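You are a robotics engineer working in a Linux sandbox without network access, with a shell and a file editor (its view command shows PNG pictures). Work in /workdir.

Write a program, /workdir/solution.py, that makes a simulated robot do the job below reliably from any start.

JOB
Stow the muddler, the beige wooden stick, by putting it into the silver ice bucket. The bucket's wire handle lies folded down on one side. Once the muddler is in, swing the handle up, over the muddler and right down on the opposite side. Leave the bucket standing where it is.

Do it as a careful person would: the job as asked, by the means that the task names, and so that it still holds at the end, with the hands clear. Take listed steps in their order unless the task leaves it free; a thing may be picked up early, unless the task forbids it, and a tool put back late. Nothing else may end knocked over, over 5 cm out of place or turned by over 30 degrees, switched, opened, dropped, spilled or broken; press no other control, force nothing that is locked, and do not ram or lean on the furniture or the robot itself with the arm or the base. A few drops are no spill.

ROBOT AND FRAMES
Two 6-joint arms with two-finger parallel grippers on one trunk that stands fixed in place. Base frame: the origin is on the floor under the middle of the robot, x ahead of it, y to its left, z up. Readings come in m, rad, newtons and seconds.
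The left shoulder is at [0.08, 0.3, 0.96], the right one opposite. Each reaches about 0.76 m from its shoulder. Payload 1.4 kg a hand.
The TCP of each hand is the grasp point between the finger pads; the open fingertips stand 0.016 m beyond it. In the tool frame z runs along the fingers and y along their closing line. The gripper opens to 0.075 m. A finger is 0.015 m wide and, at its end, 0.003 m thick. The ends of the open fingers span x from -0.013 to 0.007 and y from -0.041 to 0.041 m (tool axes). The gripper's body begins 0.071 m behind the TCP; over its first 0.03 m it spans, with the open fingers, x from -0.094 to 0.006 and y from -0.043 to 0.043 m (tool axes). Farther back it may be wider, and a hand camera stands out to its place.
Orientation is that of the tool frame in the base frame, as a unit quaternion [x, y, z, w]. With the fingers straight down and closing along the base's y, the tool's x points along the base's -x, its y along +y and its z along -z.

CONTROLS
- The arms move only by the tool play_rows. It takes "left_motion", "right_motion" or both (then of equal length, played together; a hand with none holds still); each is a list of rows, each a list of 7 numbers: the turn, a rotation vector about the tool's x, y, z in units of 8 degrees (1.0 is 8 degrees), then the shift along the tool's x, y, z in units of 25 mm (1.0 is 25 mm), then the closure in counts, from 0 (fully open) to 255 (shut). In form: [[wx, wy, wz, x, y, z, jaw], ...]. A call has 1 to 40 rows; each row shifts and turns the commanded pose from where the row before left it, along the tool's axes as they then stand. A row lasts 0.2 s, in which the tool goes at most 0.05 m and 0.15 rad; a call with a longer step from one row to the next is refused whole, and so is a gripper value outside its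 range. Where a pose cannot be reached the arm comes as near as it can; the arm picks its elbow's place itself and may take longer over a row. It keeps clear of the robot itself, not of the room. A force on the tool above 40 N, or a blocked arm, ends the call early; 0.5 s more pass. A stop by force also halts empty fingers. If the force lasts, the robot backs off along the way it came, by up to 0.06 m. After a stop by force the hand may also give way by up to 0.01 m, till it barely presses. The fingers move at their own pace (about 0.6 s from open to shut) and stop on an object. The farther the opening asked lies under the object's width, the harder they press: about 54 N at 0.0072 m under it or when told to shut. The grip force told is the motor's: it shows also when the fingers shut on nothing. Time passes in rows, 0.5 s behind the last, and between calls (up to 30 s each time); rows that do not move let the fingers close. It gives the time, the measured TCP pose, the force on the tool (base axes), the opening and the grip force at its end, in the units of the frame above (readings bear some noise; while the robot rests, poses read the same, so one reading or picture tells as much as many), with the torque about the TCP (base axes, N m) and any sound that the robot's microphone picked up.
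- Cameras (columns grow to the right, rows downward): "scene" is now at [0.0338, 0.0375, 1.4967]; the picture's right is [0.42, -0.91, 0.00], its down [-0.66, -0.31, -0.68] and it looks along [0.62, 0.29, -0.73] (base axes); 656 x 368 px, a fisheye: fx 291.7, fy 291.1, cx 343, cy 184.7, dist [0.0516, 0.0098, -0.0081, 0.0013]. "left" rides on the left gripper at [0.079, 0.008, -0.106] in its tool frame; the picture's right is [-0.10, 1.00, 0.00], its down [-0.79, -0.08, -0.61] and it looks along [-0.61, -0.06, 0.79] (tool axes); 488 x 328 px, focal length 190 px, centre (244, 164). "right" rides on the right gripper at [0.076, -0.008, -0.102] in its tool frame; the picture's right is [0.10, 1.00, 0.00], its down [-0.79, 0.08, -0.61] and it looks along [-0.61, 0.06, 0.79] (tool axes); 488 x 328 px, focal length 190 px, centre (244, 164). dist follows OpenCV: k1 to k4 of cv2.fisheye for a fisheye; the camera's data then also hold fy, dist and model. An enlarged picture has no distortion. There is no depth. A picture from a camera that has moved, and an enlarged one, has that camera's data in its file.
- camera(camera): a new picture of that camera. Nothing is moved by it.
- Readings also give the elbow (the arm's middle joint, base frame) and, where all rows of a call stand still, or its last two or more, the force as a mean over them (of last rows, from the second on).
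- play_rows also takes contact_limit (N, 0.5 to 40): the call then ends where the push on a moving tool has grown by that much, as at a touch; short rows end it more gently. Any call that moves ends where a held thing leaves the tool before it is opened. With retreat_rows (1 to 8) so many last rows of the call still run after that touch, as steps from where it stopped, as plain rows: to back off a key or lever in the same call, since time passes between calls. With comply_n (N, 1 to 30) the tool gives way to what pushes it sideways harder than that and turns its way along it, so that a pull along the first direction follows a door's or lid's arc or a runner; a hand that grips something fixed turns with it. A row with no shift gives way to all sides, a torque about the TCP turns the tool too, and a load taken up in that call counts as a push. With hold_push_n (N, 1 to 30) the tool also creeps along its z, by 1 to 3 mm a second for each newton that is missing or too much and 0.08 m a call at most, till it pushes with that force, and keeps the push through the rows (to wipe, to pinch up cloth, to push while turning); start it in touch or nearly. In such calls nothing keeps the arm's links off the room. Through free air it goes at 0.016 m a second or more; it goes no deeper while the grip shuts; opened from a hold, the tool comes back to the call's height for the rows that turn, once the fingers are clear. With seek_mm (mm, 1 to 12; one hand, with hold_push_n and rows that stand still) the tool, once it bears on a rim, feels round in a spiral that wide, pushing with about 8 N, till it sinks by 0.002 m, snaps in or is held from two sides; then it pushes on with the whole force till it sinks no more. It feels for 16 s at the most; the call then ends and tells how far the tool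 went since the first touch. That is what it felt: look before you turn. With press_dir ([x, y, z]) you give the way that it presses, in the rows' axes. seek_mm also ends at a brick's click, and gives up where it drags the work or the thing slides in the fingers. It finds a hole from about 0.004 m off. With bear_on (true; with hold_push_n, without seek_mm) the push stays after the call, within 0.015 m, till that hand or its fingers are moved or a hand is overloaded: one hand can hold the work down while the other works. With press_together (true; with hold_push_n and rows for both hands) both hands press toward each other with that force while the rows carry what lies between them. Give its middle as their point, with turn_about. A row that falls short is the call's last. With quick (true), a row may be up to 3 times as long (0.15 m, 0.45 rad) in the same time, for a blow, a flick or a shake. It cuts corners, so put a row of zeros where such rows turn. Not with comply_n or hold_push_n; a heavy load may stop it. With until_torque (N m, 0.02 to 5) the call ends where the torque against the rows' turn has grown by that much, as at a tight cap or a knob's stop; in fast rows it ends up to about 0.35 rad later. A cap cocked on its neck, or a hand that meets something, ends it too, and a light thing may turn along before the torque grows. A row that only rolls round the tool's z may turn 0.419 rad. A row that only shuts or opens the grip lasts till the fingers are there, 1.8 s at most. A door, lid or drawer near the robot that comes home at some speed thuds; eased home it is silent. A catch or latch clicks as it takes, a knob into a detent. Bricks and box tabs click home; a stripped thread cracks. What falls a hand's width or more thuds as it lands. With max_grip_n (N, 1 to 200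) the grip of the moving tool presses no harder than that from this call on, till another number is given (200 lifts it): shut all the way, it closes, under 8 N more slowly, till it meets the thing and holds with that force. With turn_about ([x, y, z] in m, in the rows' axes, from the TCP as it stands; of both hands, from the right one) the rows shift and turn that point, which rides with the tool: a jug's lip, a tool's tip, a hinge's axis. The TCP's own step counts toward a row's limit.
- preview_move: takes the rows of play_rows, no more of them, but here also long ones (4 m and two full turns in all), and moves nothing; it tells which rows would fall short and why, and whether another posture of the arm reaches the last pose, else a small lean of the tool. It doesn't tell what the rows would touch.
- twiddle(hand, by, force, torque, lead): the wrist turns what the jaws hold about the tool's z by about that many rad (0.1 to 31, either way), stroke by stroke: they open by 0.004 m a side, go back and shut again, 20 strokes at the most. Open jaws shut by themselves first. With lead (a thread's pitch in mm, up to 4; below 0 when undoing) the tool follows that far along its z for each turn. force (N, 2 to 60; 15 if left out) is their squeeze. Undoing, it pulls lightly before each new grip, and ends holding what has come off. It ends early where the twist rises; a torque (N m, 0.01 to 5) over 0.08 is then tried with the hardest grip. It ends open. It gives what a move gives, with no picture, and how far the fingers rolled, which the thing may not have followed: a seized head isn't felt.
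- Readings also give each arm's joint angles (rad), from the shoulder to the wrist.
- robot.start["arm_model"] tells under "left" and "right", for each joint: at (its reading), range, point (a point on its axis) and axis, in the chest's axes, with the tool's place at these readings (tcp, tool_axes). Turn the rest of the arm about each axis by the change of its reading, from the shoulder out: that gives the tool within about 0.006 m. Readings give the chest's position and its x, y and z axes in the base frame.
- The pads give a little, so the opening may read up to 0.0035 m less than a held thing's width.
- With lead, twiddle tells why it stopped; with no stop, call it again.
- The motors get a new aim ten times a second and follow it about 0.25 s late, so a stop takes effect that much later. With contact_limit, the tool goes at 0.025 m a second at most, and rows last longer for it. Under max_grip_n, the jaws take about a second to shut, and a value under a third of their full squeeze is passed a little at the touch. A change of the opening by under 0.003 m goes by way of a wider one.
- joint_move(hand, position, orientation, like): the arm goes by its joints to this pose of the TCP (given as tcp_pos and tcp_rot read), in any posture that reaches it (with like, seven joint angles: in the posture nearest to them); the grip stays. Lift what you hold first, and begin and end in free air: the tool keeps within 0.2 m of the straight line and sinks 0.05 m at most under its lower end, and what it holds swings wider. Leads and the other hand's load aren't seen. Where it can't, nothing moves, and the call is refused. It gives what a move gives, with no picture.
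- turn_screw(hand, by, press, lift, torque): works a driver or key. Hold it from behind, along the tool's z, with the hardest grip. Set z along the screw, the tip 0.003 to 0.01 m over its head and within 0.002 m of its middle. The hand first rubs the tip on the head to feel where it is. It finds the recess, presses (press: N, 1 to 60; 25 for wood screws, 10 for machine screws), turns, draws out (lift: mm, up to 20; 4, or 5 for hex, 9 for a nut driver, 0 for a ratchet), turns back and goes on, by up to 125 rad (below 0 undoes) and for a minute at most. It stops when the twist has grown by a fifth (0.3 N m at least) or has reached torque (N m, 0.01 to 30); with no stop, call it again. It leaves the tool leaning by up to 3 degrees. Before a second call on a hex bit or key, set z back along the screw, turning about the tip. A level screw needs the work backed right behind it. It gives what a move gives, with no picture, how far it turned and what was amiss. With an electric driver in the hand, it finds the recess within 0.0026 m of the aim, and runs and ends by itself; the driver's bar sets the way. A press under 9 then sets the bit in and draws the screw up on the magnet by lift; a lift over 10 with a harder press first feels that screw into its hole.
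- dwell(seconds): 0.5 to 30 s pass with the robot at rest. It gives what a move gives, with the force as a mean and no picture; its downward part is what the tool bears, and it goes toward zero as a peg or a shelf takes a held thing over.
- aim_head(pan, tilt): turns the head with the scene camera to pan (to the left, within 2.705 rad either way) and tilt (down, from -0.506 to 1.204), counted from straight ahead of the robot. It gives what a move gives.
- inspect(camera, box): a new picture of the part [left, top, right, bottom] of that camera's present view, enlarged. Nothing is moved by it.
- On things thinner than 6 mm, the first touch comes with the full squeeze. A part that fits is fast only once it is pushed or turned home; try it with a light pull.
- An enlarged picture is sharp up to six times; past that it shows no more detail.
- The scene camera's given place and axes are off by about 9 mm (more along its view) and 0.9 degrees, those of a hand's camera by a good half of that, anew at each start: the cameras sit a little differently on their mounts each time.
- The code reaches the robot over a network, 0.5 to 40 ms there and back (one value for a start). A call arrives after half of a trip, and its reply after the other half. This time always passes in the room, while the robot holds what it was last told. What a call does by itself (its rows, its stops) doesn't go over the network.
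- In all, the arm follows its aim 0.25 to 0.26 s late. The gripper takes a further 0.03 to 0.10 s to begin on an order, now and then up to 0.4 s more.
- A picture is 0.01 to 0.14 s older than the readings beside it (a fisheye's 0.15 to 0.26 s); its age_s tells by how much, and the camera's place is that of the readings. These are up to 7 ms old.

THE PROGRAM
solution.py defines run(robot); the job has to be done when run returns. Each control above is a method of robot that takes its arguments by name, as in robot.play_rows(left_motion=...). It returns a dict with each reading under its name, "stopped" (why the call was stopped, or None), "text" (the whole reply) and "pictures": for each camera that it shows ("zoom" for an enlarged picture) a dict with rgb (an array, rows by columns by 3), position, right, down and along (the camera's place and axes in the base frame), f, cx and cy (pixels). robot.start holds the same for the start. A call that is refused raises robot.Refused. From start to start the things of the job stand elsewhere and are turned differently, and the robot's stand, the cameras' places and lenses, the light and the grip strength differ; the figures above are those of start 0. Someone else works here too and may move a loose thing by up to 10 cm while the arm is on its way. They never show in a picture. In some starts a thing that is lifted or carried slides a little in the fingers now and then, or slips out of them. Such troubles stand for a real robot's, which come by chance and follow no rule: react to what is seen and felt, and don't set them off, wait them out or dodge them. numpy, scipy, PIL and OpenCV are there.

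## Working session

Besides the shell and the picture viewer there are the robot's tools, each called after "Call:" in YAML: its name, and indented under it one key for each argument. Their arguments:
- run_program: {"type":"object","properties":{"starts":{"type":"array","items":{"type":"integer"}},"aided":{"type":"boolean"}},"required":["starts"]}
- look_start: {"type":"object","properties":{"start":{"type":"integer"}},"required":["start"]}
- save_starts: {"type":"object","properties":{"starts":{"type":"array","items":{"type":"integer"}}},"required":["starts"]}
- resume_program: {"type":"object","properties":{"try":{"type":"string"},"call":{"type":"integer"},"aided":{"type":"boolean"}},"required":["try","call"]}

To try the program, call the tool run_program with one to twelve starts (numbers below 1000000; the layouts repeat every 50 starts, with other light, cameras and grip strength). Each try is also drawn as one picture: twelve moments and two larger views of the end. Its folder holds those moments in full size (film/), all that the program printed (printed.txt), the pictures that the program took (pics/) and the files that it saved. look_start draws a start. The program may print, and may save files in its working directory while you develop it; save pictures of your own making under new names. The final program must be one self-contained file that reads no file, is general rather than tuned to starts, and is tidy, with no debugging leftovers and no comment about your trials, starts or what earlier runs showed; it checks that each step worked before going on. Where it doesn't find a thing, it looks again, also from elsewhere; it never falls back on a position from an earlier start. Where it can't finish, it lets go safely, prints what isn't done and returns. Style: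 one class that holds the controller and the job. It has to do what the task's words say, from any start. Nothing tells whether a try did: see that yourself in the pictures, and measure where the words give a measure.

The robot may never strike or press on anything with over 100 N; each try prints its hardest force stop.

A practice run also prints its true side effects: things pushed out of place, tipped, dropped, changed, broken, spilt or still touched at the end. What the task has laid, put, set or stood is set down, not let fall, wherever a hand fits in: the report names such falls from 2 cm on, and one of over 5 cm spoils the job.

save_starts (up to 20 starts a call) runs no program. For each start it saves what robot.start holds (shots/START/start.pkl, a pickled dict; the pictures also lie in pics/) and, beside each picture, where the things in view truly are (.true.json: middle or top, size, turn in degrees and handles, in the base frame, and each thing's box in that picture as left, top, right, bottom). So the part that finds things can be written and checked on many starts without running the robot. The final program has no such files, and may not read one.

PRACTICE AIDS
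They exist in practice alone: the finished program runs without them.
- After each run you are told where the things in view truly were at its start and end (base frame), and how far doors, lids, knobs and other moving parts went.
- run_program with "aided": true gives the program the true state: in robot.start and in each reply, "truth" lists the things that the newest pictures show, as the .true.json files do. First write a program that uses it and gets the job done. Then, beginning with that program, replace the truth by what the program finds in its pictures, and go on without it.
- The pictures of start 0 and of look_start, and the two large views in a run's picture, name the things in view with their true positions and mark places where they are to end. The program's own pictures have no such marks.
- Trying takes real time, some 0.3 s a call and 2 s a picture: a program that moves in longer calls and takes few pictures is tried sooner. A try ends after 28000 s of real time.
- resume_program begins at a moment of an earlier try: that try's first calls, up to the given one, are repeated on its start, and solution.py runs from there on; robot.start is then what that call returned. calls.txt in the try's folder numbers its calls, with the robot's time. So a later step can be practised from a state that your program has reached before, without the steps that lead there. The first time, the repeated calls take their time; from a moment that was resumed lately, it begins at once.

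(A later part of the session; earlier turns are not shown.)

```bash
cd /workdir && ls && wc -l src/* && cat src/a_head.py
```

```text
cal.py
exp.py
fits.pkl
kin.py
look13.py
look13b.py
mont.py
mot.py
o.txt
pics
plan.py
plan2.py
plan3.py
runs
shots
solution.py
src
start0
summ.py
t.py
vis.py
  413 src/a_head.py
  331 src/b_ctl.py
  744 total
"""Stows the muddler in the ice bucket, then swings the bucket's wire handle over to the other side.

The right hand lifts the muddler and passes it to the left, which holds it by one end and leans it
into the bucket. A fingertip then raises the handle, and a light pinch carries it over and down.
"""
import cv2
import numpy as np
from scipy import ndimage
from scipy.spatial.transform import Rotation

UP = np.array([0.0, 0.0, 1.0])
SIDE = {"left": 1, "right": -1}
OTHER = {"left": "right", "right": "left"}

# The arm: link lengths, joint ranges, and how far friction makes each joint trail its command.
UPPER, FORE, WRIST, HAND, OFFSET, BEND = 0.264, 0.2523, 0.074, 0.1663, 0.044, np.radians(13.76)
LOW = np.array([-2.5, -1.536, BEND + 0.25, -1.536, -1.536, -2.059])
HIGH = np.array([2.5, 2.059, 3.054, 1.536, 1.536, 2.059])
LAG = np.array([0.004, 0.007, 0.007, 0.008, 0.006, 0.005])
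BIAS_SPREAD = np.array([0.012, 0.012, 0.012, 0.035, 0.025, 0.05])

# The gripper, in tool axes. FINGER_END is the outline of a finger's end, y counted from its pad.
OPEN, TIP = 0.075, 0.016
LENS = np.array([0.079, 0.0, -0.106])
FINGER_END = np.array([[0.006, 0, TIP], [0.006, 0.0028, TIP], [-0.005, 0, TIP],
                       [-0.045, 0, -0.025], [0.007, 0, -0.025], [0.007, 0.0125, -0.025]])
FINGER_ROOT = np.array([[-0.045, 0, -0.025], [0.007, 0, -0.025], [0.007, 0.014, -0.025],
                        [0.007, 0.025, -0.045], [0.007, 0.025, -0.085], [0.007, 0, -0.085],
                        [-0.094, 0, -0.06]])

# The things. Heights of the bucket's parts count from the handle's hinge.
COUNTER, HINGE = 0.82, 0.99
RIM_RADIUS, RIM_TOP, BASE_RADIUS, BASE, WALL_SLOPE = 0.092, 0.0195, 0.0797, -0.168, 0.05
WIRE_RADIUS, FOLDED, ICE_TOP = 0.101, np.radians(93), 0.848
LENGTH = 0.205
PROFILE = np.array([[0, 0.013], [0.002, 0.0141], [0.011, 0.014], [0.036, 0.0102],
                    [0.112, 0.0085], [0.195, 0.0113], [LENGTH, 0.007]])


# ------------------------------------------------------------------------------------ geometry

def dot(a, b):
    return np.sum(a * b, axis=-1)


def norm(v):
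    return np.linalg.norm(v, axis=-1)


def unit(v):
    return v / (norm(v)[..., None] + 1e-12)


def level(azimuth):
    """The level unit vector of an azimuth."""
    return np.stack([np.cos(azimuth), np.sin(azimuth), np.zeros(np.shape(azimuth))], -1)


def turned(a, b, angle):
    """Vector a turned by an angle toward b, which is square to it."""
    return a * np.cos(angle)[..., None] + b * np.sin(angle)[..., None]


def axes_from(x, z):
    return np.stack([x, np.cross(z, x), z], -1)


def pointing(yaw, pitch, roll):
    """Tool axes by pitch below level; at roll 0 the hand camera is underneath."""
    z, x = turned(level(yaw), -UP, pitch), turned(-UP, -level(yaw), pitch)
    return axes_from(turned(x, np.cross(z, x), roll), z)


def around(axis, spin):
    """Axes whose z is the given one, spun about it from the lie in which x is nearest to down."""
    x = unit(axis * axis[..., 2:] - UP)
    return axes_from(turned(x, np.cross(axis, x), spin), axis)


def held_as(slant):
    """Tool axes, in the axes of a stick that points that far from the fingers toward the camera."""
    zero = np.zeros(np.shape(slant))
    return axes_from(np.stack([np.cos(slant), zero, np.sin(slant)], -1),
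                     np.stack([-np.sin(slant), zero, np.cos(slant)], -1))


def combinations(*ranges):
    return [values.ravel() for values in np.meshgrid(*ranges, indexing="ij")]


def degrees(first, last, step):
    return np.radians(np.arange(first, last + 0.1, step))


def carried(position, axes, points):
    """Points given in tool axes, in the base frame, for one pose or many."""
    return position[..., None, :] + points @ np.swapaxes(axes, -1, -2)


def forward(hand, joints):
    """TCP, tool axes and the places of elbow and wrist joints."""
    base, shoulder, elbow, pitch, yaw, roll = np.moveaxis(joints, -1, 0)
    ahead, total = level(base), shoulder + elbow + pitch
    at_elbow = [0.06, 0.3 * SIDE[hand], 0.96] + 0.02 * ahead + UPPER * turned(UP, ahead, shoulder)
    at_pitch = at_elbow + FORE * turned(UP, ahead, shoulder + elbow - BEND)
    at_yaw = at_pitch + WRIST * turned(UP, ahead, total)
    z, x = turned(turned(UP, ahead, total), np.cross(UP, ahead), yaw), turned(ahead, -UP, total)
    x = turned(x, np.cross(z, x), roll)
    return at_yaw + HAND * z + OFFSET * x, axes_from(x, z), (at_elbow, at_pitch, at_yaw)


def inverse(hand, position, axes):
    """Joints for a pose; out of reach, the elbow comes out straighter than its range allows."""
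    x, z = axes[..., 0], axes[..., 2]
    wrist = position - HAND * z - OFFSET * x - [0.06, 0.3 * SIDE[hand], 0.96]
    base = np.arctan2(wrist[..., 1], wrist[..., 0])
    ahead = level(base)
    yaw = np.arcsin(np.clip(dot(z, np.cross(UP, ahead)), -1, 1))
    total = (np.arctan2(dot(z, ahead), z[..., 2]) + np.pi / 2) % (2 * np.pi) - np.pi / 2
    out, up = dot(wrist, ahead) - 0.02 - WRIST * np.sin(total), wrist[..., 2] - WRIST * np.cos(total)
    bend = np.arccos(np.clip((out**2 + up**2 - UPPER**2 - FORE**2) / (2 * UPPER * FORE), -1, 1))
    shoulder = np.arctan2(out, up) - np.arctan2(FORE * np.sin(bend), UPPER + FORE * np.cos(bend))
    unrolled = turned(ahead, -UP, total)
    roll = np.arctan2(dot(np.cross(unrolled, x), z), dot(unrolled, x))
    return np.stack(np.broadcast_arrays(base, shoulder, bend + BEND, total - shoulder - bend - BEND,
                                        yaw, roll), -1)


def hand_points(gap):
    """Points that outline a hand with its camera, in tool axes; the first four are the fingertips."""
    points = [(x, side * (gap / 2 + 0.002), TIP) for x in (-0.005, 0.006) for side in (-1, 1)]
    for z, flank, thickness in ((0.004, -0.016, 0.006), (-0.012, -0.032, 0.009), (-0.033, -0.055, 0.018),
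                                (-0.05, -0.08, 0.024), (-0.07, -0.094, 0.024)):
        points += [(x, side * (gap / 2 + thickness), z) for side in (-1, 1)
                   for x in np.linspace(flank, 0.007, int(-flank / 0.025) + 2)]
    points += [(x, y, z) for x in (-0.094, -0.06, -0.027, 0.007) for y in (-0.044, 0, 0.044)
               for z in (-0.072, -0.1)]
    points += [(x - OFFSET, y, z) for x, y, _ in 0.03 * level(degrees(0, 300, 60)) for z in (-0.13, -0.17)]
    points += [(x, 0, -0.113) for x in (0.02, 0.04, 0.06)]
    points += [(0.086 + x, y, z - 0.115) for x, z, _ in 0.016 * level(degrees(0, 270, 90))
               for y in (-0.018, 0.018)]
    return np.array(points)


def stick_points(stick):
    middle, axis = stick
    return middle + np.linspace(-0.095, 0.095, 11)[:, None] * axis


def nearest(points, others):
    """The distance from each point to the nearest of the others."""
    squares = dot(points, points)[..., None] - 2 * points @ np.swapaxes(others, -1, -2)
    return np.sqrt(np.maximum((squares + dot(others, others)[..., None, :]).min(-1), 0))


def wire_points(side, tilt, along):
    """Points of the handle from the hinge's middle, and its direction there; tilt 0 is upright."""
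    hinge, apex = np.cross(UP, level(side)), turned(UP, level(side), tilt)
    return WIRE_RADIUS * turned(apex, hinge, along), turned(hinge, -apex, along)


# -------------------------------------------------------------------------------------- vision

def project(picture, points):
    x, y, z = (dot(points - picture["position"], picture[name]) for name in ("right", "down", "along"))
    scale = 1 / np.maximum(z, 1e-3)
    if "dist" in picture:
        off_axis = np.hypot(x, y) + 1e-9
        angle = np.arctan2(off_axis, z)
        scale = angle * np.polyval([*picture["dist"][::-1], 1], angle**2) / off_axis
    return np.stack([picture["cx"] + picture["f"] * x * scale,
                     picture["cy"] + picture.get("fy", picture["f"]) * y * scale], -1)


def rays(picture, pixels):
    x = (pixels[:, :1] - picture["cx"]) / picture["f"]
    y = (pixels[:, 1:] - picture["cy"]) / picture.get("fy", picture["f"])
    z = 1.0
    if "dist" in picture:
        angle = bent = np.hypot(x, y) + 1e-9
        for _ in range(8):
            angle = bent / np.polyval([*picture["dist"][::-1], 1], angle**2)
        z = bent / np.tan(angle)
    return unit(x * picture["right"] + y * picture["down"] + z * picture["along"])


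def sample(image, pixels):
    return ndimage.map_coordinates(image, [pixels[..., 1] - 0.5, pixels[..., 0] - 0.5], order=1, cval=np.nan)


def brightness(picture):
    """Log brightness, blank where the camera's own gripper is in the way."""
    grey = picture["rgb"].astype(np.float32).mean(-1)
    image = np.log(ndimage.gaussian_filter(grey, 0.6) + 0.25 * np.percentile(grey, 90) + 1)
    return np.where(picture.get("gripper", False), np.nan, image)


def white_point(picture):
    """The camera's colour cast, from a picture that is mostly counter."""
    colours = ndimage.uniform_filter(picture["rgb"].astype(np.float32), (5, 5, 1)).reshape(-1, 3)
    colours = colours[colours.max(1) < 245]
    colours = colours[colours.mean(1) >= np.percentile(colours.mean(1), 65)]
    return np.median(colours / colours.mean(1, keepdims=True), 0)


def best_offsets(response, steps, width):
    """For each row the place and height of its highest peak, nearer ones preferred."""
    response = np.nan_to_num(response)
    at = np.clip((response * np.exp(-0.5 * (steps / width)**2)).argmax(1), 1, len(steps) - 2)
    before, peak, after = (response[np.arange(len(at)), at + k] for k in (-1, 0, 1))
    fine = np.clip(0.5 * (after - before) / np.maximum(2 * peak - before - after, 1e-6), -1, 1)
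    return steps[at] + fine * (steps[1] - steps[0]), np.where((before > 0) & (after > 0), peak, 0)


def fingertip_shift(picture, position, axes, gap):
    """How far the hand camera is from its given place, judged by the fingertips; None if unclear."""
    image, corner = brightness(picture), np.array([30, 16])
    tips, pixels = [], []
    for side in (-1, 1):
        finger = carried(position, axes, (FINGER_END + [0, gap / 2, 0]) * [1, side, 1])
        outline = project(picture, finger)
        outline = np.round((outline - outline[0] + corner - 0.5) * 16).astype(np.int32)
        pattern = cv2.fillConvexPoly(np.full((64, 60), 255, np.uint8), cv2.convexHull(outline), 0, cv2.LINE_AA, 4)
        match = cv2.matchTemplate(image.astype(np.float32), pattern.astype(np.float32), cv2.TM_CCOEFF_NORMED)
        _, likeness, _, at = cv2.minMaxLoc(match)
        if likeness < 0.8:
            return None
        tips.append(finger[0])
        pixels.append(at + corner)
    sight = rays(picture, np.array(pixels, float))
    across = np.eye(3) - sight[:, :, None] * sight[:, None]
    lens = np.linalg.solve(across.sum(0), np.einsum("nij,nj->i", across, tips))
    miss = norm(np.einsum("nij,nj->ni", across, tips - lens)).max()
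    shift = (lens - picture["position"]) @ axes
    return shift if miss < 0.002 and norm(shift) < 0.025 else None


def rim_outline(eye, count):
    """The rim's points and their normals, which lead from the dark inside to the bright outside."""
    out = level(np.arange(count) * 2 * np.pi / count)
    points = RIM_RADIUS * out + RIM_TOP * UP
    return points, unit(np.cross(points - eye, np.cross(UP, out)))


def wall_outline(eye):
    """Points and normals of the wall's two sides and of the base's near edge."""
    cone = BASE_RADIUS + WALL_SLOPE * (eye[2] - BASE)
    if norm(eye[:2]) < cone + 0.03:
        return np.zeros((0, 3)), np.zeros((0, 3))
    facing, half = np.arctan2(eye[1], eye[0]), np.arccos(cone / norm(eye[:2]))
    side, rise = combinations([-1, 1], np.linspace(0.01, 0.13, 14))
    out, near = level(facing + side * half), level(facing + np.linspace(-0.85, 0.85, 20) * half)
    wall = out * (BASE_RADIUS + WALL_SLOPE * rise)[:, None] + UP * (BASE + rise)[:, None]
    base = near * BASE_RADIUS + UP * BASE
    return np.vstack([wall, base]), np.vstack([out, unit(np.cross(base - eye, np.cross(UP, near)))])


def behind_bucket(eye, points):
    way = points + np.linspace(0.003, 0.2, 50)[:, None, None] * unit(eye - points)
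    height = way[..., 2]
    return ((height < RIM_TOP + 0.002) & (norm(way[..., :2]) < np.where(height > 0.006, 0.096, 0.089))).any(0)


def likeliest_bucket(picture, centres):
    """Of many places for the hinge's middle, the one whose rim shows the most contrast."""
    image = brightness(picture)
    points, normals = rim_outline(picture["position"] - centres.mean(0), 48)
    inside, outside = (sample(image, project(picture, centres[:, None] + points + way * normals))
                       for way in (-0.004, 0.004))
    return centres[np.clip(np.nan_to_num(outside - inside), -0.3, 0.45).mean(1).argmax()]


def fit_bucket(picture, expected, spread, start, side=None):
    """Fits rim, wall and folded handle to the picture's edges.

    Gives the shift and turn from the expected place, their covariance and the rim's share that fits.
    """
    image, change, prior = brightness(picture), np.r_[start - expected, 0, 0, 0], np.linalg.inv(spread)
    coarse = 6 if picture["f"] < 400 else 12
    for width in np.r_[np.geomspace(coarse, 1.5, 6), 1.5, 1.5]:
        centre, tilt = expected + change[:3], Rotation.from_rotvec(change[3:]).as_matrix()
        eye = (picture["position"] - centre) @ tilt
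        parts = [rim_outline(eye, 120), wall_outline(eye)]
        if side is not None:
            wire, direction = wire_points(side, FOLDED, degrees(-78, 78, 3))
            shown = ~behind_bucket(eye, wire)
            parts.append((wire[shown], unit(np.cross(wire - eye, direction))[shown]))
        kind = np.concatenate([np.full(len(part[0]), k) for k, part in enumerate(parts)])
        points, normals = (np.vstack(column) @ tilt.T for column in zip(*parts))
        pixel = norm(centre + points - picture["position"]) / picture["f"]
        steps = np.arange(-round(2 * width + 7), round(2 * width + 7) + 0.1, 0.5)
        across = (centre + points)[:, None] + normals[:, None] * (pixel[:, None] * steps)[..., None]
        cuts = sample(image, project(picture, across))
        response = np.roll(cuts, -2, 1) - np.roll(cuts, 2, 1)
        response[kind == 1] = 3 * np.abs(response[kind == 1])
        for i in np.flatnonzero(kind == 2):
            half = round(0.004 / pixel[i] + 2)
            core = ndimage.uniform_filter1d(np.nan_to_num(cuts[i], nan=9), half | 1)
            response[i] = np.minimum(np.roll(cuts[i], half), np.roll(cuts[i], -half)) - core
        response[:, np.abs(steps) > 2 * width] = 0
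        offsets, strength = best_offsets(response, steps, width)
        trust = np.clip(strength / 0.25, 0, 1) * np.where(kind == 0, 1, 0.6)
        slopes, step = np.hstack([normals, np.cross(points, normals)]) / pixel[:, None], np.zeros(6)
        for _ in range(4):
            weights = trust / (1 + ((offsets - slopes @ step) / (0.45 * width))**2) / 3
            information = slopes.T @ (slopes * weights[:, None]) + prior
            step = np.linalg.solve(information, slopes.T @ (weights * offsets) - prior @ change)
        change += step
    shown = (kind == 0) & np.isfinite(cuts[:, len(steps) // 2])
    fitting = shown & (trust > 0.15) & (np.abs(offsets - slopes @ step) < 1.2)
    return change, np.linalg.inv(information), fitting.sum() / max(shown.sum(), 50)


def wire_evidence(picture, centre, tilt):
    """For every second degree around the bucket: 1 where folded wire shows, -1 where none does."""
    out = level(degrees(0, 358, 2))
    eye, points = (picture["position"] - centre) @ tilt, WIRE_RADIUS * out - 0.003 * UP
    normals = unit(np.cross(points - eye, np.cross(UP, out)))
    across = points[:, None] + normals[:, None] * np.linspace(-0.004, 0.004, 17)[:, None]
    cuts = sample(brightness(picture), project(picture, centre + across @ tilt.T))
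    roughness = np.abs(cuts[:, :-4] + cuts[:, 4:] - 2 * cuts[:, 2:-2]).mean(1)
    return np.where(behind_bucket(eye, points), 0, np.nan_to_num(np.clip(roughness / 0.06 - 1, -1, 1)))


def wood_patches(picture):
    """Numbered patches of the colour of wood, and an image of how warm each pixel's colour is."""
    colours = ndimage.gaussian_filter(picture["rgb"] / picture["white"], (0.7, 0.7, 0))
    red, green, blue = np.moveaxis(colours, -1, 0)
    hue = (green - blue) / np.maximum(red - blue, 1)
    wood = ((red - blue) / (red + 12) > 0.3) & (hue > 0.3) & (hue < 0.8)
    return ndimage.label(ndimage.binary_opening(wood))[0], red - blue


def patch_outline(patch, warmth):
    """The edge of the patches to a fraction of a pixel."""
    found = [np.zeros((0, 2))]
    for contour in cv2.findContours(patch.astype(np.uint8), cv2.RETR_EXTERNAL, cv2.CHAIN_APPROX_NONE)[0]:
        edge = ndimage.gaussian_filter1d(contour[:, 0] + 0.5, 1.5, axis=0, mode="wrap")
        normals = unit(np.roll(edge, -1, 0) - np.roll(edge, 1, 0))[:, ::-1] * [-1, 1]
        steps = np.arange(-4, 4.1, 0.5)
        cuts = sample(warmth, edge[:, None] + normals[:, None] * steps[:, None])
        offsets, strength = best_offsets(cuts[:, :-2] - cuts[:, 2:], steps[1:-1], 3)
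        found.append((edge + normals * offsets[:, None])[strength > 0])
    return np.vstack(found)


def misses(eye, sight, middle, axis):
    """The angle by which each ray passes the muddler's surface; below 0 where it goes through."""
    offset = eye - middle + axis * LENGTH / 2
    along, toward = (sight @ axis)[:, None], (sight @ offset)[:, None]

    def distance(depth):
        station = offset @ axis + depth * along
        radius = np.sqrt(np.maximum(offset @ offset + 2 * depth * toward + depth**2 - station**2, 0))
        return np.maximum(radius - np.interp(station, *PROFILE.T), np.maximum(-station, station - LENGTH))

    span = norm(stick_points((middle, axis)) - eye)
    depths, step = np.linspace(span.min() - 0.03, span.max() + 0.03, 60, retstep=True)
    depth = depths[distance(depths).argmin(1)]
    return distance(depth[:, None] + np.linspace(-step, step, 15)).min(1) / depth


def fit_stick(picture, stick, spread, reach):
    """Fits the muddler (middle, axis from head to tail) to the wood within reach of that guess.

    spread is the guess's uncertainty in place, heading and slope. Gives it with the share that fits.
    """
    labels, warmth = wood_patches(picture)
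    near, guess = np.zeros(labels.shape, np.uint8), stick_points(stick)
    for pixel, depth in zip(project(picture, guess), norm(guess - picture["position"])):
        cv2.circle(near, tuple(np.clip(pixel, -9999, 9999).astype(int)), int(picture["f"] * reach / depth), 1, -1)
    sizes, overlaps = np.bincount(labels.ravel()), np.bincount(labels.ravel(), near.ravel())
    overlaps[0] = 0
    wanted = (overlaps > max(30, 0.04 * overlaps.max())) & (overlaps > 0.3 * sizes)
    edge = patch_outline(wanted[labels], warmth)
    blocked = np.zeros(labels.shape) + picture.get("gripper", 0)
    blocked[:3] = blocked[-3:] = blocked[:, :3] = blocked[:, -3:] = 1
    edge = edge[sample(blocked, edge) == 0]
    if len(edge) < 40:
        return stick, 0.0
    sight = rays(picture, edge[::max(1, len(edge) // 150)])
    sideways = unit(np.cross(stick[1], UP + [0.01, 0.02, 0]))
    upward = np.cross(sideways, stick[1])

    def placed(change):
        return stick[0] + change[:3], unit(stick[1] + change[3] * sideways + change[4] * upward)

    def errors(change):
        return misses(picture["position"], sight, *placed(change)) * picture["f"]

    change, prior = np.zeros(5), 1 / np.array([spread[0]] * 3 + list(spread[1:]))**2
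    for width in np.r_[np.geomspace(0.1 * picture["f"], 1.2, 14), 1, 1]:
        error = errors(change)
        slopes = np.stack([(errors(change + h) - error) / h.sum() for h in np.diag([3e-4] * 3 + [3e-3] * 2)], 1)
        weights = 1 / ((1 + (error / width)**2) * max(0.3 * width, 2))**2
        change -= np.linalg.solve(slopes.T @ (slopes * weights[:, None]) + np.diag(prior),
                                  slopes.T @ (weights * error) + prior * change)
    return placed(change), float(np.mean(np.abs(errors(change)) < 1))


def lying_sticks(picture):
    """Long narrow patches of wood, taken to lie on the counter, the likeliest first."""
    labels, found = wood_patches(picture)[0], []
    for number in np.flatnonzero(np.bincount(labels.ravel()) > 40)[1:]:
        sight = rays(picture, np.argwhere(labels == number)[:, ::-1] + 0.5)
        if sight[:, 2].max() > -0.2:
            continue
        points = picture["position"] + sight * (COUNTER + 0.013 - picture["position"][2]) / sight[:, 2:]
        axes = np.linalg.svd(points - points.mean(0), full_matrices=False)[2]
        length, width, _ = np.ptp(points @ axes.T, axis=0)
        if 0.09 < length < 0.28 and width < 0.05 and norm(points.mean(0)[:2]) < 1.1:
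            found.append((abs(length - LENGTH), (points.mean(0), axes[0])))
    return [stick for _, stick in sorted(found, key=lambda entry: entry[0])]
```

```bash
cd /workdir && cat src/b_ctl.py
```

```text
class MuddlerJob:
    """Controls the two arms and does the job."""

    def __init__(self, robot):
        self.robot, self.reading = robot, robot.start
        self.sent, self.aim, self.lead = {}, {}, {}
        for hand in SIDE:
            self.rebase(hand)
        self.gap = {hand: OPEN for hand in SIDE}
        self.held = {}                                  # hand: the muddler in its tool axes
        self.lens_shift = {hand: np.zeros(3) for hand in SIDE}
        self.white = {}
        # What is learnt from looks at the bucket: each arm's joint reading errors, and the bucket's place.
        self.state = np.zeros(14)
        self.spread = np.diag(np.r_[BIAS_SPREAD, BIAS_SPREAD, 1, 1]**2)
        self.bias = {"left": self.state[:6], "right": self.state[6:12]}
        self.looked_from = {}
        self.side = None                                # azimuth at which the handle lies folded
        self.stowed = None                              # the muddler in the bucket
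        self.random = np.random.default_rng(0)

    # ---------------------------------------------------------------------------------- state

    @property
    def bucket(self):
        """The middle of the handle's hinge."""
        return np.r_[self.state[12:], HINGE]

    def read_pose(self, hand):
        turn = Rotation.from_quat(self.reading[hand + "_tcp_rot"])
        return np.array(self.reading[hand + "_tcp_pos"]), turn.as_matrix()

    def joints(self, hand):
        return inverse(hand, *self.read_pose(hand)) + self.bias[hand]

    def pose(self, hand):
        return forward(hand, self.joints(hand))[:2]

    def holding(self, hand):
        return 0.011 < self.reading[hand + "_finger_gap"] < 0.034

    def held_stick(self, hand):
        (position, axes), (middle, axis) = self.pose(hand), self.held[hand]
        return position + axes @ middle, axes @ axis

    def note_hold(self, hand, stick):
        position, axes = self.pose(hand)
        self.held[hand] = (stick[0] - position) @ axes, stick[1] @ axes

    # ---------------------------------------------------------------------- reach and clearance

    def margin(self, hand, joints):
        """How far the joints are from the ends of their ranges."""
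        joints = joints - self.bias[hand]
        return np.minimum(joints - LOW, HIGH - joints).min(-1)

    def off_bucket(self, points):
        """Distance from the bucket's wall, outside or inside, and from the ring its handle lies in."""
        radius, height = norm((points - self.bucket)[..., :2]), points[..., 2] - HINGE
        up = np.clip(height, BASE, RIM_TOP - 0.003)
        wall = np.hypot(radius - BASE_RADIUS - WALL_SLOPE * (up - BASE), height - up) - 0.004
        return np.minimum(wall, np.hypot(radius - WIRE_RADIUS + 0.004, height + 0.002) - 0.006)

    def off_things(self, points):
        """Distance from the bucket, the muddler in it, the trunk and the glassware along the back."""
        distance = np.minimum(self.off_bucket(points), np.maximum(0.765 - points[..., 0], points[..., 2] - 0.92))
        if self.stowed is not None:
            distance = np.minimum(distance, nearest(points, stick_points(self.stowed)) - 0.015)
        return np.minimum(distance, points[..., 0] - 0.16)

    def body(self, hand, joints, gap):
        """Points of the hand, the forearm and what is held, and the thickness around each."""
        position, axes, (elbow, pitch, yaw) = forward(hand, joints)
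        local = hand_points(gap)
        thickness = np.clip((TIP - local[:, 2]) * 0.1, 0, 0.008)
        if hand in self.held:
            local, thickness = np.vstack([local, stick_points(self.held[hand])]), np.r_[thickness, [0.014] * 11]
        arm = np.stack([yaw] + [pitch + (elbow - pitch) * share for share in (0, 0.2, 0.4)], -2)
        return np.concatenate([carried(position, axes, local), arm], -2), np.r_[thickness, [0.045] * 4]

    def room(self, hand, joints):
        """Clearance of a travelling arm from everything, the counter and the other arm included."""
        points, thickness = self.body(hand, joints, self.reading[hand + "_finger_gap"])
        other = OTHER[hand]
        others, bulk = self.body(other, self.joints(other), self.reading[other + "_finger_gap"])
        distance = np.minimum(self.off_things(points), points[..., 2] - COUNTER)
        for group in (bulk < 0.02, bulk >= 0.02):
            distance = np.minimum(distance, nearest(points, others[group]) - bulk[group].max())
        return (distance - thickness).min(-1)

    # --------------------------------------------------------------------------------- motion

    def rebase(self, hand):
        """Takes the measured pose for the commanded one, as the robot does after a stop."""
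        self.sent[hand] = self.read_pose(hand)
        self.aim[hand], self.lead[hand] = inverse(hand, *self.sent[hand]), np.zeros(6)

    def play(self, hand, rows, **options):
        self.reading = self.robot.play_rows(**{hand + "_motion": rows}, **options)
        stopped = self.reading["stopped"]
        if stopped or "out of reach" in self.reading["text"]:
            self.rebase(hand)
        for holder in list(self.held):
            if not self.holding(holder):
                del self.held[holder]
                raise RuntimeError("the muddler slipped out of the fingers")
        if stopped:
            raise RuntimeError(f"the {hand} arm was stopped: {stopped}")

    def grip(self, hand, gap, force=200):
        self.gap[hand] = gap
        self.play(hand, [[0.0] * 6 + [255 * (1 - gap / OPEN)]] * (6 if gap == 0 else 2), max_grip_n=force)

    def follow(self, hand, path, speed=1.0, gaps=None):
        """Goes smoothly through a list of joints, leading each joint by what its friction holds back."""
        path = np.vstack([self.aim[hand], np.clip(path - self.bias[hand], LOW, HIGH)])
        gaps = np.full(len(path), self.gap[hand]) if gaps is None else np.r_[self.gap[hand], gaps]
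        position, axes, _ = forward(hand, path)
        turn = Rotation.from_matrix(np.swapaxes(axes[:-1], 1, 2) @ axes[1:]).magnitude()
        swing = np.abs(np.diff(path, axis=0)).max(1)
        times = np.max([norm(np.diff(position, axis=0)) / 0.15, turn / 0.45, swing / 0.45], 0)
        times = np.r_[0, np.cumsum(times + 1e-6)] / speed
        share = np.linspace(0, 1, int(1.5 * times[-1] / 0.2) + 4)[1:]
        moments = share**2 * (3 - 2 * share) * times[-1]
        steps = np.stack([np.interp(moments, times, column) for column in (*path.T, gaps)], 1)
        rows, anchor = [], path[0].copy()
        for *joints, gap in steps:
            moved = np.abs(joints - anchor) > 0.0015
            self.lead[hand] = np.where(moved, np.sign(joints - anchor) * LAG, self.lead[hand])
            anchor = np.where(moved, joints, anchor)
            if abs(gap - self.gap[hand]) >= 0.004:
                self.gap[hand] = float(gap)
            (old, old_axes), new = self.sent[hand], forward(hand, joints + self.lead[hand])[:2]
            turn = Rotation.from_matrix(old_axes.T @ new[1]).as_rotvec() / np.radians(8)
            rows.append([*turn.tolist(), *((new[0] - old) @ old_axes / 0.025).tolist(),
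                         255 * (1 - self.gap[hand] / OPEN)])
            self.sent[hand] = new
        self.aim[hand] = path[-1]
        for first in range(0, len(rows), 40):
            self.play(hand, rows[first:first + 40])
            if "out of reach" in self.reading["text"]:
                raise RuntimeError(f"the {hand} arm fell short")

    def line(self, hand, start, end):
        """Joints along the straight way between two poses."""
        share = np.linspace(0, 1, 13)[1:, None]
        turn = Rotation.from_matrix(start[1].T @ end[1]).as_rotvec()
        axes = start[1] @ Rotation.from_rotvec(share * turn).as_matrix()
        return inverse(hand, start[0] + share * (end[0] - start[0]), axes)

    def slide(self, hand, position, axes=None, speed=0.4, gap=None):
        """Moves the tool in a straight line, changing the opening on the way if one is given."""
        start = forward(hand, self.aim[hand] + self.bias[hand])[:2]
        path = self.line(hand, start, (position, start[1] if axes is None else axes))
        if self.margin(hand, path).min() < -0.1:
            raise RuntimeError(f"the {hand} arm cannot reach")
        self.follow(hand, path, speed, None if gap is None else np.linspace(self.gap[hand], gap, 13)[1:])

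    def travel(self, hand, goal, speed=1.0):
        """Goes to the goal joints on a curve that keeps clear of things, a load over the counter."""
        start, share = self.aim[hand] + self.bias[hand], np.linspace(0, 1, 25)[:, None]
        straight, bend, scatter = start + share * (goal - start), np.zeros((2, 6)), 0.5
        bulges = np.hstack([share * (1 - share)**2, share**2 * (1 - share)]) * 6.75
        needed = min(0.008, self.room(hand, np.array([start, goal])).min() - 0.003)
        for turn in range(14):
            trials = bend + self.random.normal(0, scatter, (40, 2, 6)) * np.linspace(0, 1, 40)[:, None, None]
            paths = straight + bulges @ (trials if turn else trials[:1])
            room, margin = self.room(hand, paths), self.margin(hand, paths)
            cost = norm(np.diff(paths, axis=1)).sum(1) + (np.maximum(0.03 - room, 0)**2).sum(1) * 1000
            cost += np.maximum(0.05 - margin, 0).sum(1) * 10
            if hand in self.held:
                position, axes, _ = forward(hand, paths)
                cost += np.maximum(0.56 - (position + axes @ self.held[hand][0])[..., 0], 0).sum(1) * 2
            best = cost.argmin()
            bend, scatter = trials[best], max(scatter * 0.8, 0.12)
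            clear = room[best].min() >= needed and margin[best, 1:-1].min() > -0.02
            if clear and (turn >= 6 or turn == 0 and room[0].min() > 0.03 and hand not in self.held):
                return self.follow(hand, paths[best, 1:], speed)
        raise RuntimeError(f"no free way for the {hand} arm")

    def park(self, hand, further=0.0):
        """Goes where the arm hides nothing of the work and its fingertips show against the counter."""
        axes = pointing(np.array(0.0), np.radians(70), np.array(0.0))
        self.travel(hand, inverse(hand, np.array([0.44, (0.43 + further) * SIDE[hand], 1.0]), axes))

    # --------------------------------------------------------------------------------- seeing

    def look(self, camera, box=None):
        """A picture, or an enlarged part; a hand's comes with its true place and a mask of the gripper."""
        if box is None:
            picture = dict(self.robot.camera(camera=camera)["pictures"][camera])
        else:
            picture = dict(self.robot.inspect(camera=camera, box=[int(edge) for edge in box])["pictures"]["zoom"])
        if camera not in self.white:
            self.white[camera] = white_point(picture)
        picture["white"] = self.white[camera]
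        if camera in SIDE:
            (read, read_axes), (position, axes) = self.read_pose(camera), self.pose(camera)
            picture["position"] = position + axes @ ((picture["position"] - read) @ read_axes + self.lens_shift[camera])
            for name in ("right", "down", "along"):
                picture[name] = axes @ (picture[name] @ read_axes)
            mask, pad = np.zeros(picture["rgb"].shape[:2], np.uint8), [0, self.reading[camera + "_finger_gap"] / 2, 0]
            palm = np.array([[0.007, y, z] for y in (0, 0.05) for z in (-0.056, -0.085)] + [[-0.094, 0, -0.06]])
            for part in (FINGER_END + pad, FINGER_ROOT + pad, palm):
                for side in (-1, 1):
                    outline = project(picture, carried(position, axes, part * [1, side, 1]))
                    cv2.fillConvexPoly(mask, cv2.convexHull(np.round(outline).astype(np.int32)), 1)
            picture["gripper"] = ndimage.binary_dilation(mask, iterations=3)
        return picture

    def look_closer(self, overview, point, radius):
        """An enlarged scene picture around a point."""
        pixel, size = project(overview, point), overview["rgb"].shape[1::-1]
        half = radius * overview["f"] / norm(point - overview["position"])
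        return self.look("scene", [*np.maximum(pixel - half, 0), *np.minimum(pixel + half, size)])

    def overviews(self):
        """Scene pictures, each with the head turned another way."""
        for pan, tilt in ((0.0, 0.85), (-0.4, 0.8), (0.4, 0.8), (0.0, 1.1)):
            self.reading = self.robot.aim_head(pan=pan, tilt=tilt)
            yield self.look("scene")

    def calibrate_lens(self, hand):
        """Finds where the hand camera sits by looking at its own fingertips."""
        for further in (0.0, -0.06, 0.05):
            self.park(hand, further)
            self.look(hand)
            picture = self.look(hand, [164, 100, 324, 208])
            del picture["gripper"]
            shift = fingertip_shift(picture, *self.pose(hand), self.reading[hand + "_finger_gap"])
            if shift is not None:
                self.lens_shift[hand] = shift
                return

    def find_bucket(self):
        """Finds the bucket with the head camera; gives the handle's side and how well the wire shows there."""
        x, y = combinations(np.arange(0.4, 0.82, 0.006), np.arange(-0.3, 0.42, 0.006))
        for overview in self.overviews():
            centre = likeliest_bucket(overview, np.stack([x, y, np.full(len(x), HINGE)], 1))
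            picture = self.look_closer(overview, centre - 0.05 * UP, 0.165)
            change, _, share = fit_bucket(picture, centre, np.diag([0.015**2] * 6), centre)
            if share < 0.5:
                continue
            centre = centre + change[:3]
            if norm(centre[:2] - self.state[12:]) > 0.035:
                self.state[12:] = centre[:2]
                self.loosen_bucket(0.015)
            evidence = wire_evidence(picture, centre, Rotation.from_rotvec(change[3:]).as_matrix())
            azimuths = degrees(0, 358, 2)
            inside = np.clip(np.cos(azimuths[:, None] - azimuths) * 15 + 0.5, -1, 1)
            agreement = inside @ evidence / np.abs(evidence).sum()
            best = agreement > agreement.max() - 0.01
            return np.angle(np.exp(1j * azimuths[best]).sum()), agreement.max()
        raise RuntimeError("the ice bucket is not to be seen")

    def loosen_bucket(self, by):
        """Allows for the bucket having moved."""
        self.spread[12:, 12:] = np.minimum(self.spread[12:, 12:], 0.02**2) + by**2 * np.eye(2)

    def sight_bucket(self, hand):
        """Looks at the bucket with a hand camera and corrects its place and that arm's joint errors."""
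        picture, joints, own = self.look(hand), self.joints(hand), slice(0, 6) if hand == "left" else slice(6, 12)
        travelled = np.abs(joints - self.looked_from.get(hand, joints))
        self.spread[own, own] += np.diag(0.001**2 + 0.005**2 * travelled)
        position, axes, _ = forward(hand, joints)
        moved, moved_axes, _ = forward(hand, joints + 1e-5 * np.eye(6))
        turns = Rotation.from_matrix(moved_axes @ axes.T).as_rotvec()
        effect = np.zeros((6, 14))
        effect[:, own] = -np.hstack([moved - position + np.cross(turns, self.bucket - position), turns]).T / 1e-5
        effect[:2, 12:] = np.eye(2)
        for width, step, depth in ((0.036, 0.004, 0.028), (0.13, 0.005, 0.01)):
            offsets = combinations(*(np.arange(-extent, extent + 1e-6, step) for extent in (width, width, depth)))
            start = likeliest_bucket(picture, self.bucket + np.stack(offsets, 1))
            spread = effect @ self.spread @ effect.T + np.diag([0.001**2] * 3 + [0.007**2] * 3)
            if norm((start - self.bucket)[:2]) > 0.015 + 3 * np.sqrt(spread[0, 0] + spread[1, 1]):
                self.loosen_bucket(0.05)
                spread = effect @ self.spread @ effect.T + np.diag([0.001**2] * 3 + [0.007**2] * 3)
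            change, left, share = fit_bucket(picture, self.bucket, spread, start, self.side)
            if share > 0.55:
                gain = self.spread @ effect.T @ np.linalg.inv(spread)
                self.state += gain @ change
                self.spread -= gain @ (spread - left) @ gain.T
                self.looked_from[hand] = joints
                return True
        return False

    def survey(self, hand, looks):
        """Looks at the bucket from above in postures that differ as much as they can."""
        joints = self.random.uniform([-1, -0.8, 0.6, -1.3, -1.2, -1.8], [1, 1.3, 2.5, 1.4, 1.2, 1.8], (60000, 6))
        position, axes, _ = forward(hand, joints)
        sight = self.bucket - position - axes @ LENS
        local = np.einsum("nji,nj->ni", axes, unit(sight))
        good = (local[:, 2] > 0.95) & (local[:, 0] < -0.12) & (np.abs(norm(sight) - 0.29) < 0.04)
        good &= (np.abs(unit(sight)[:, 2] + 0.65) < 0.15) & (position[:, 2] > 1.08)
        joints = joints[good][self.room(hand, joints[good]) > 0.04]
        done = [self.joints(hand)]
        for _ in range(min(looks + 2, len(joints))):
            apart = nearest(joints, np.array(done))
            goal = joints[apart.argmin() if len(done) == 1 else np.abs(apart - 1.5).argmin()]
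            self.travel(hand, goal)
            done.append(goal)
            looks -= self.sight_bucket(hand)
            if looks == 0:
                return
        raise RuntimeError(f"the {hand} hand's camera does not find the bucket")

    def find_muddler(self):
        """The muddler on the counter, by the head camera; None if it isn't there."""
        for overview in self.overviews():
            for middle, axis in lying_sticks(overview)[:2]:
                if norm((middle - self.bucket)[:2]) < 0.06:
                    continue
                picture = self.look_closer(overview, middle, 0.16)
                fits = [fit_stick(picture, (middle, way * axis), (0.012, 0.2, 0.03), 0.03) for way in (1, -1)]
                (middle, axis), share = max(fits, key=lambda fit: fit[1])
                if share > 0.5:
                    return np.r_[middle[:2], COUNTER + 0.013], unit(axis * [1, 1, 0])
        return None

    def sight_stick(self, hand, stick, spread, reach):
        """The muddler as a hand camera sees it, if it is near the guess; else None."""
        stick, share = fit_stick(self.look(hand), stick, spread, reach)
        return stick if share > 0.5 else None

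    def check_hold(self, hand):
        """Sees how the muddler now lies in the fingers."""
        stick = self.sight_stick(hand, self.held_stick(hand), (0.006, 0.12, 0.12), 0.035)
        if stick is not None:
            self.note_hold(hand, stick)
```

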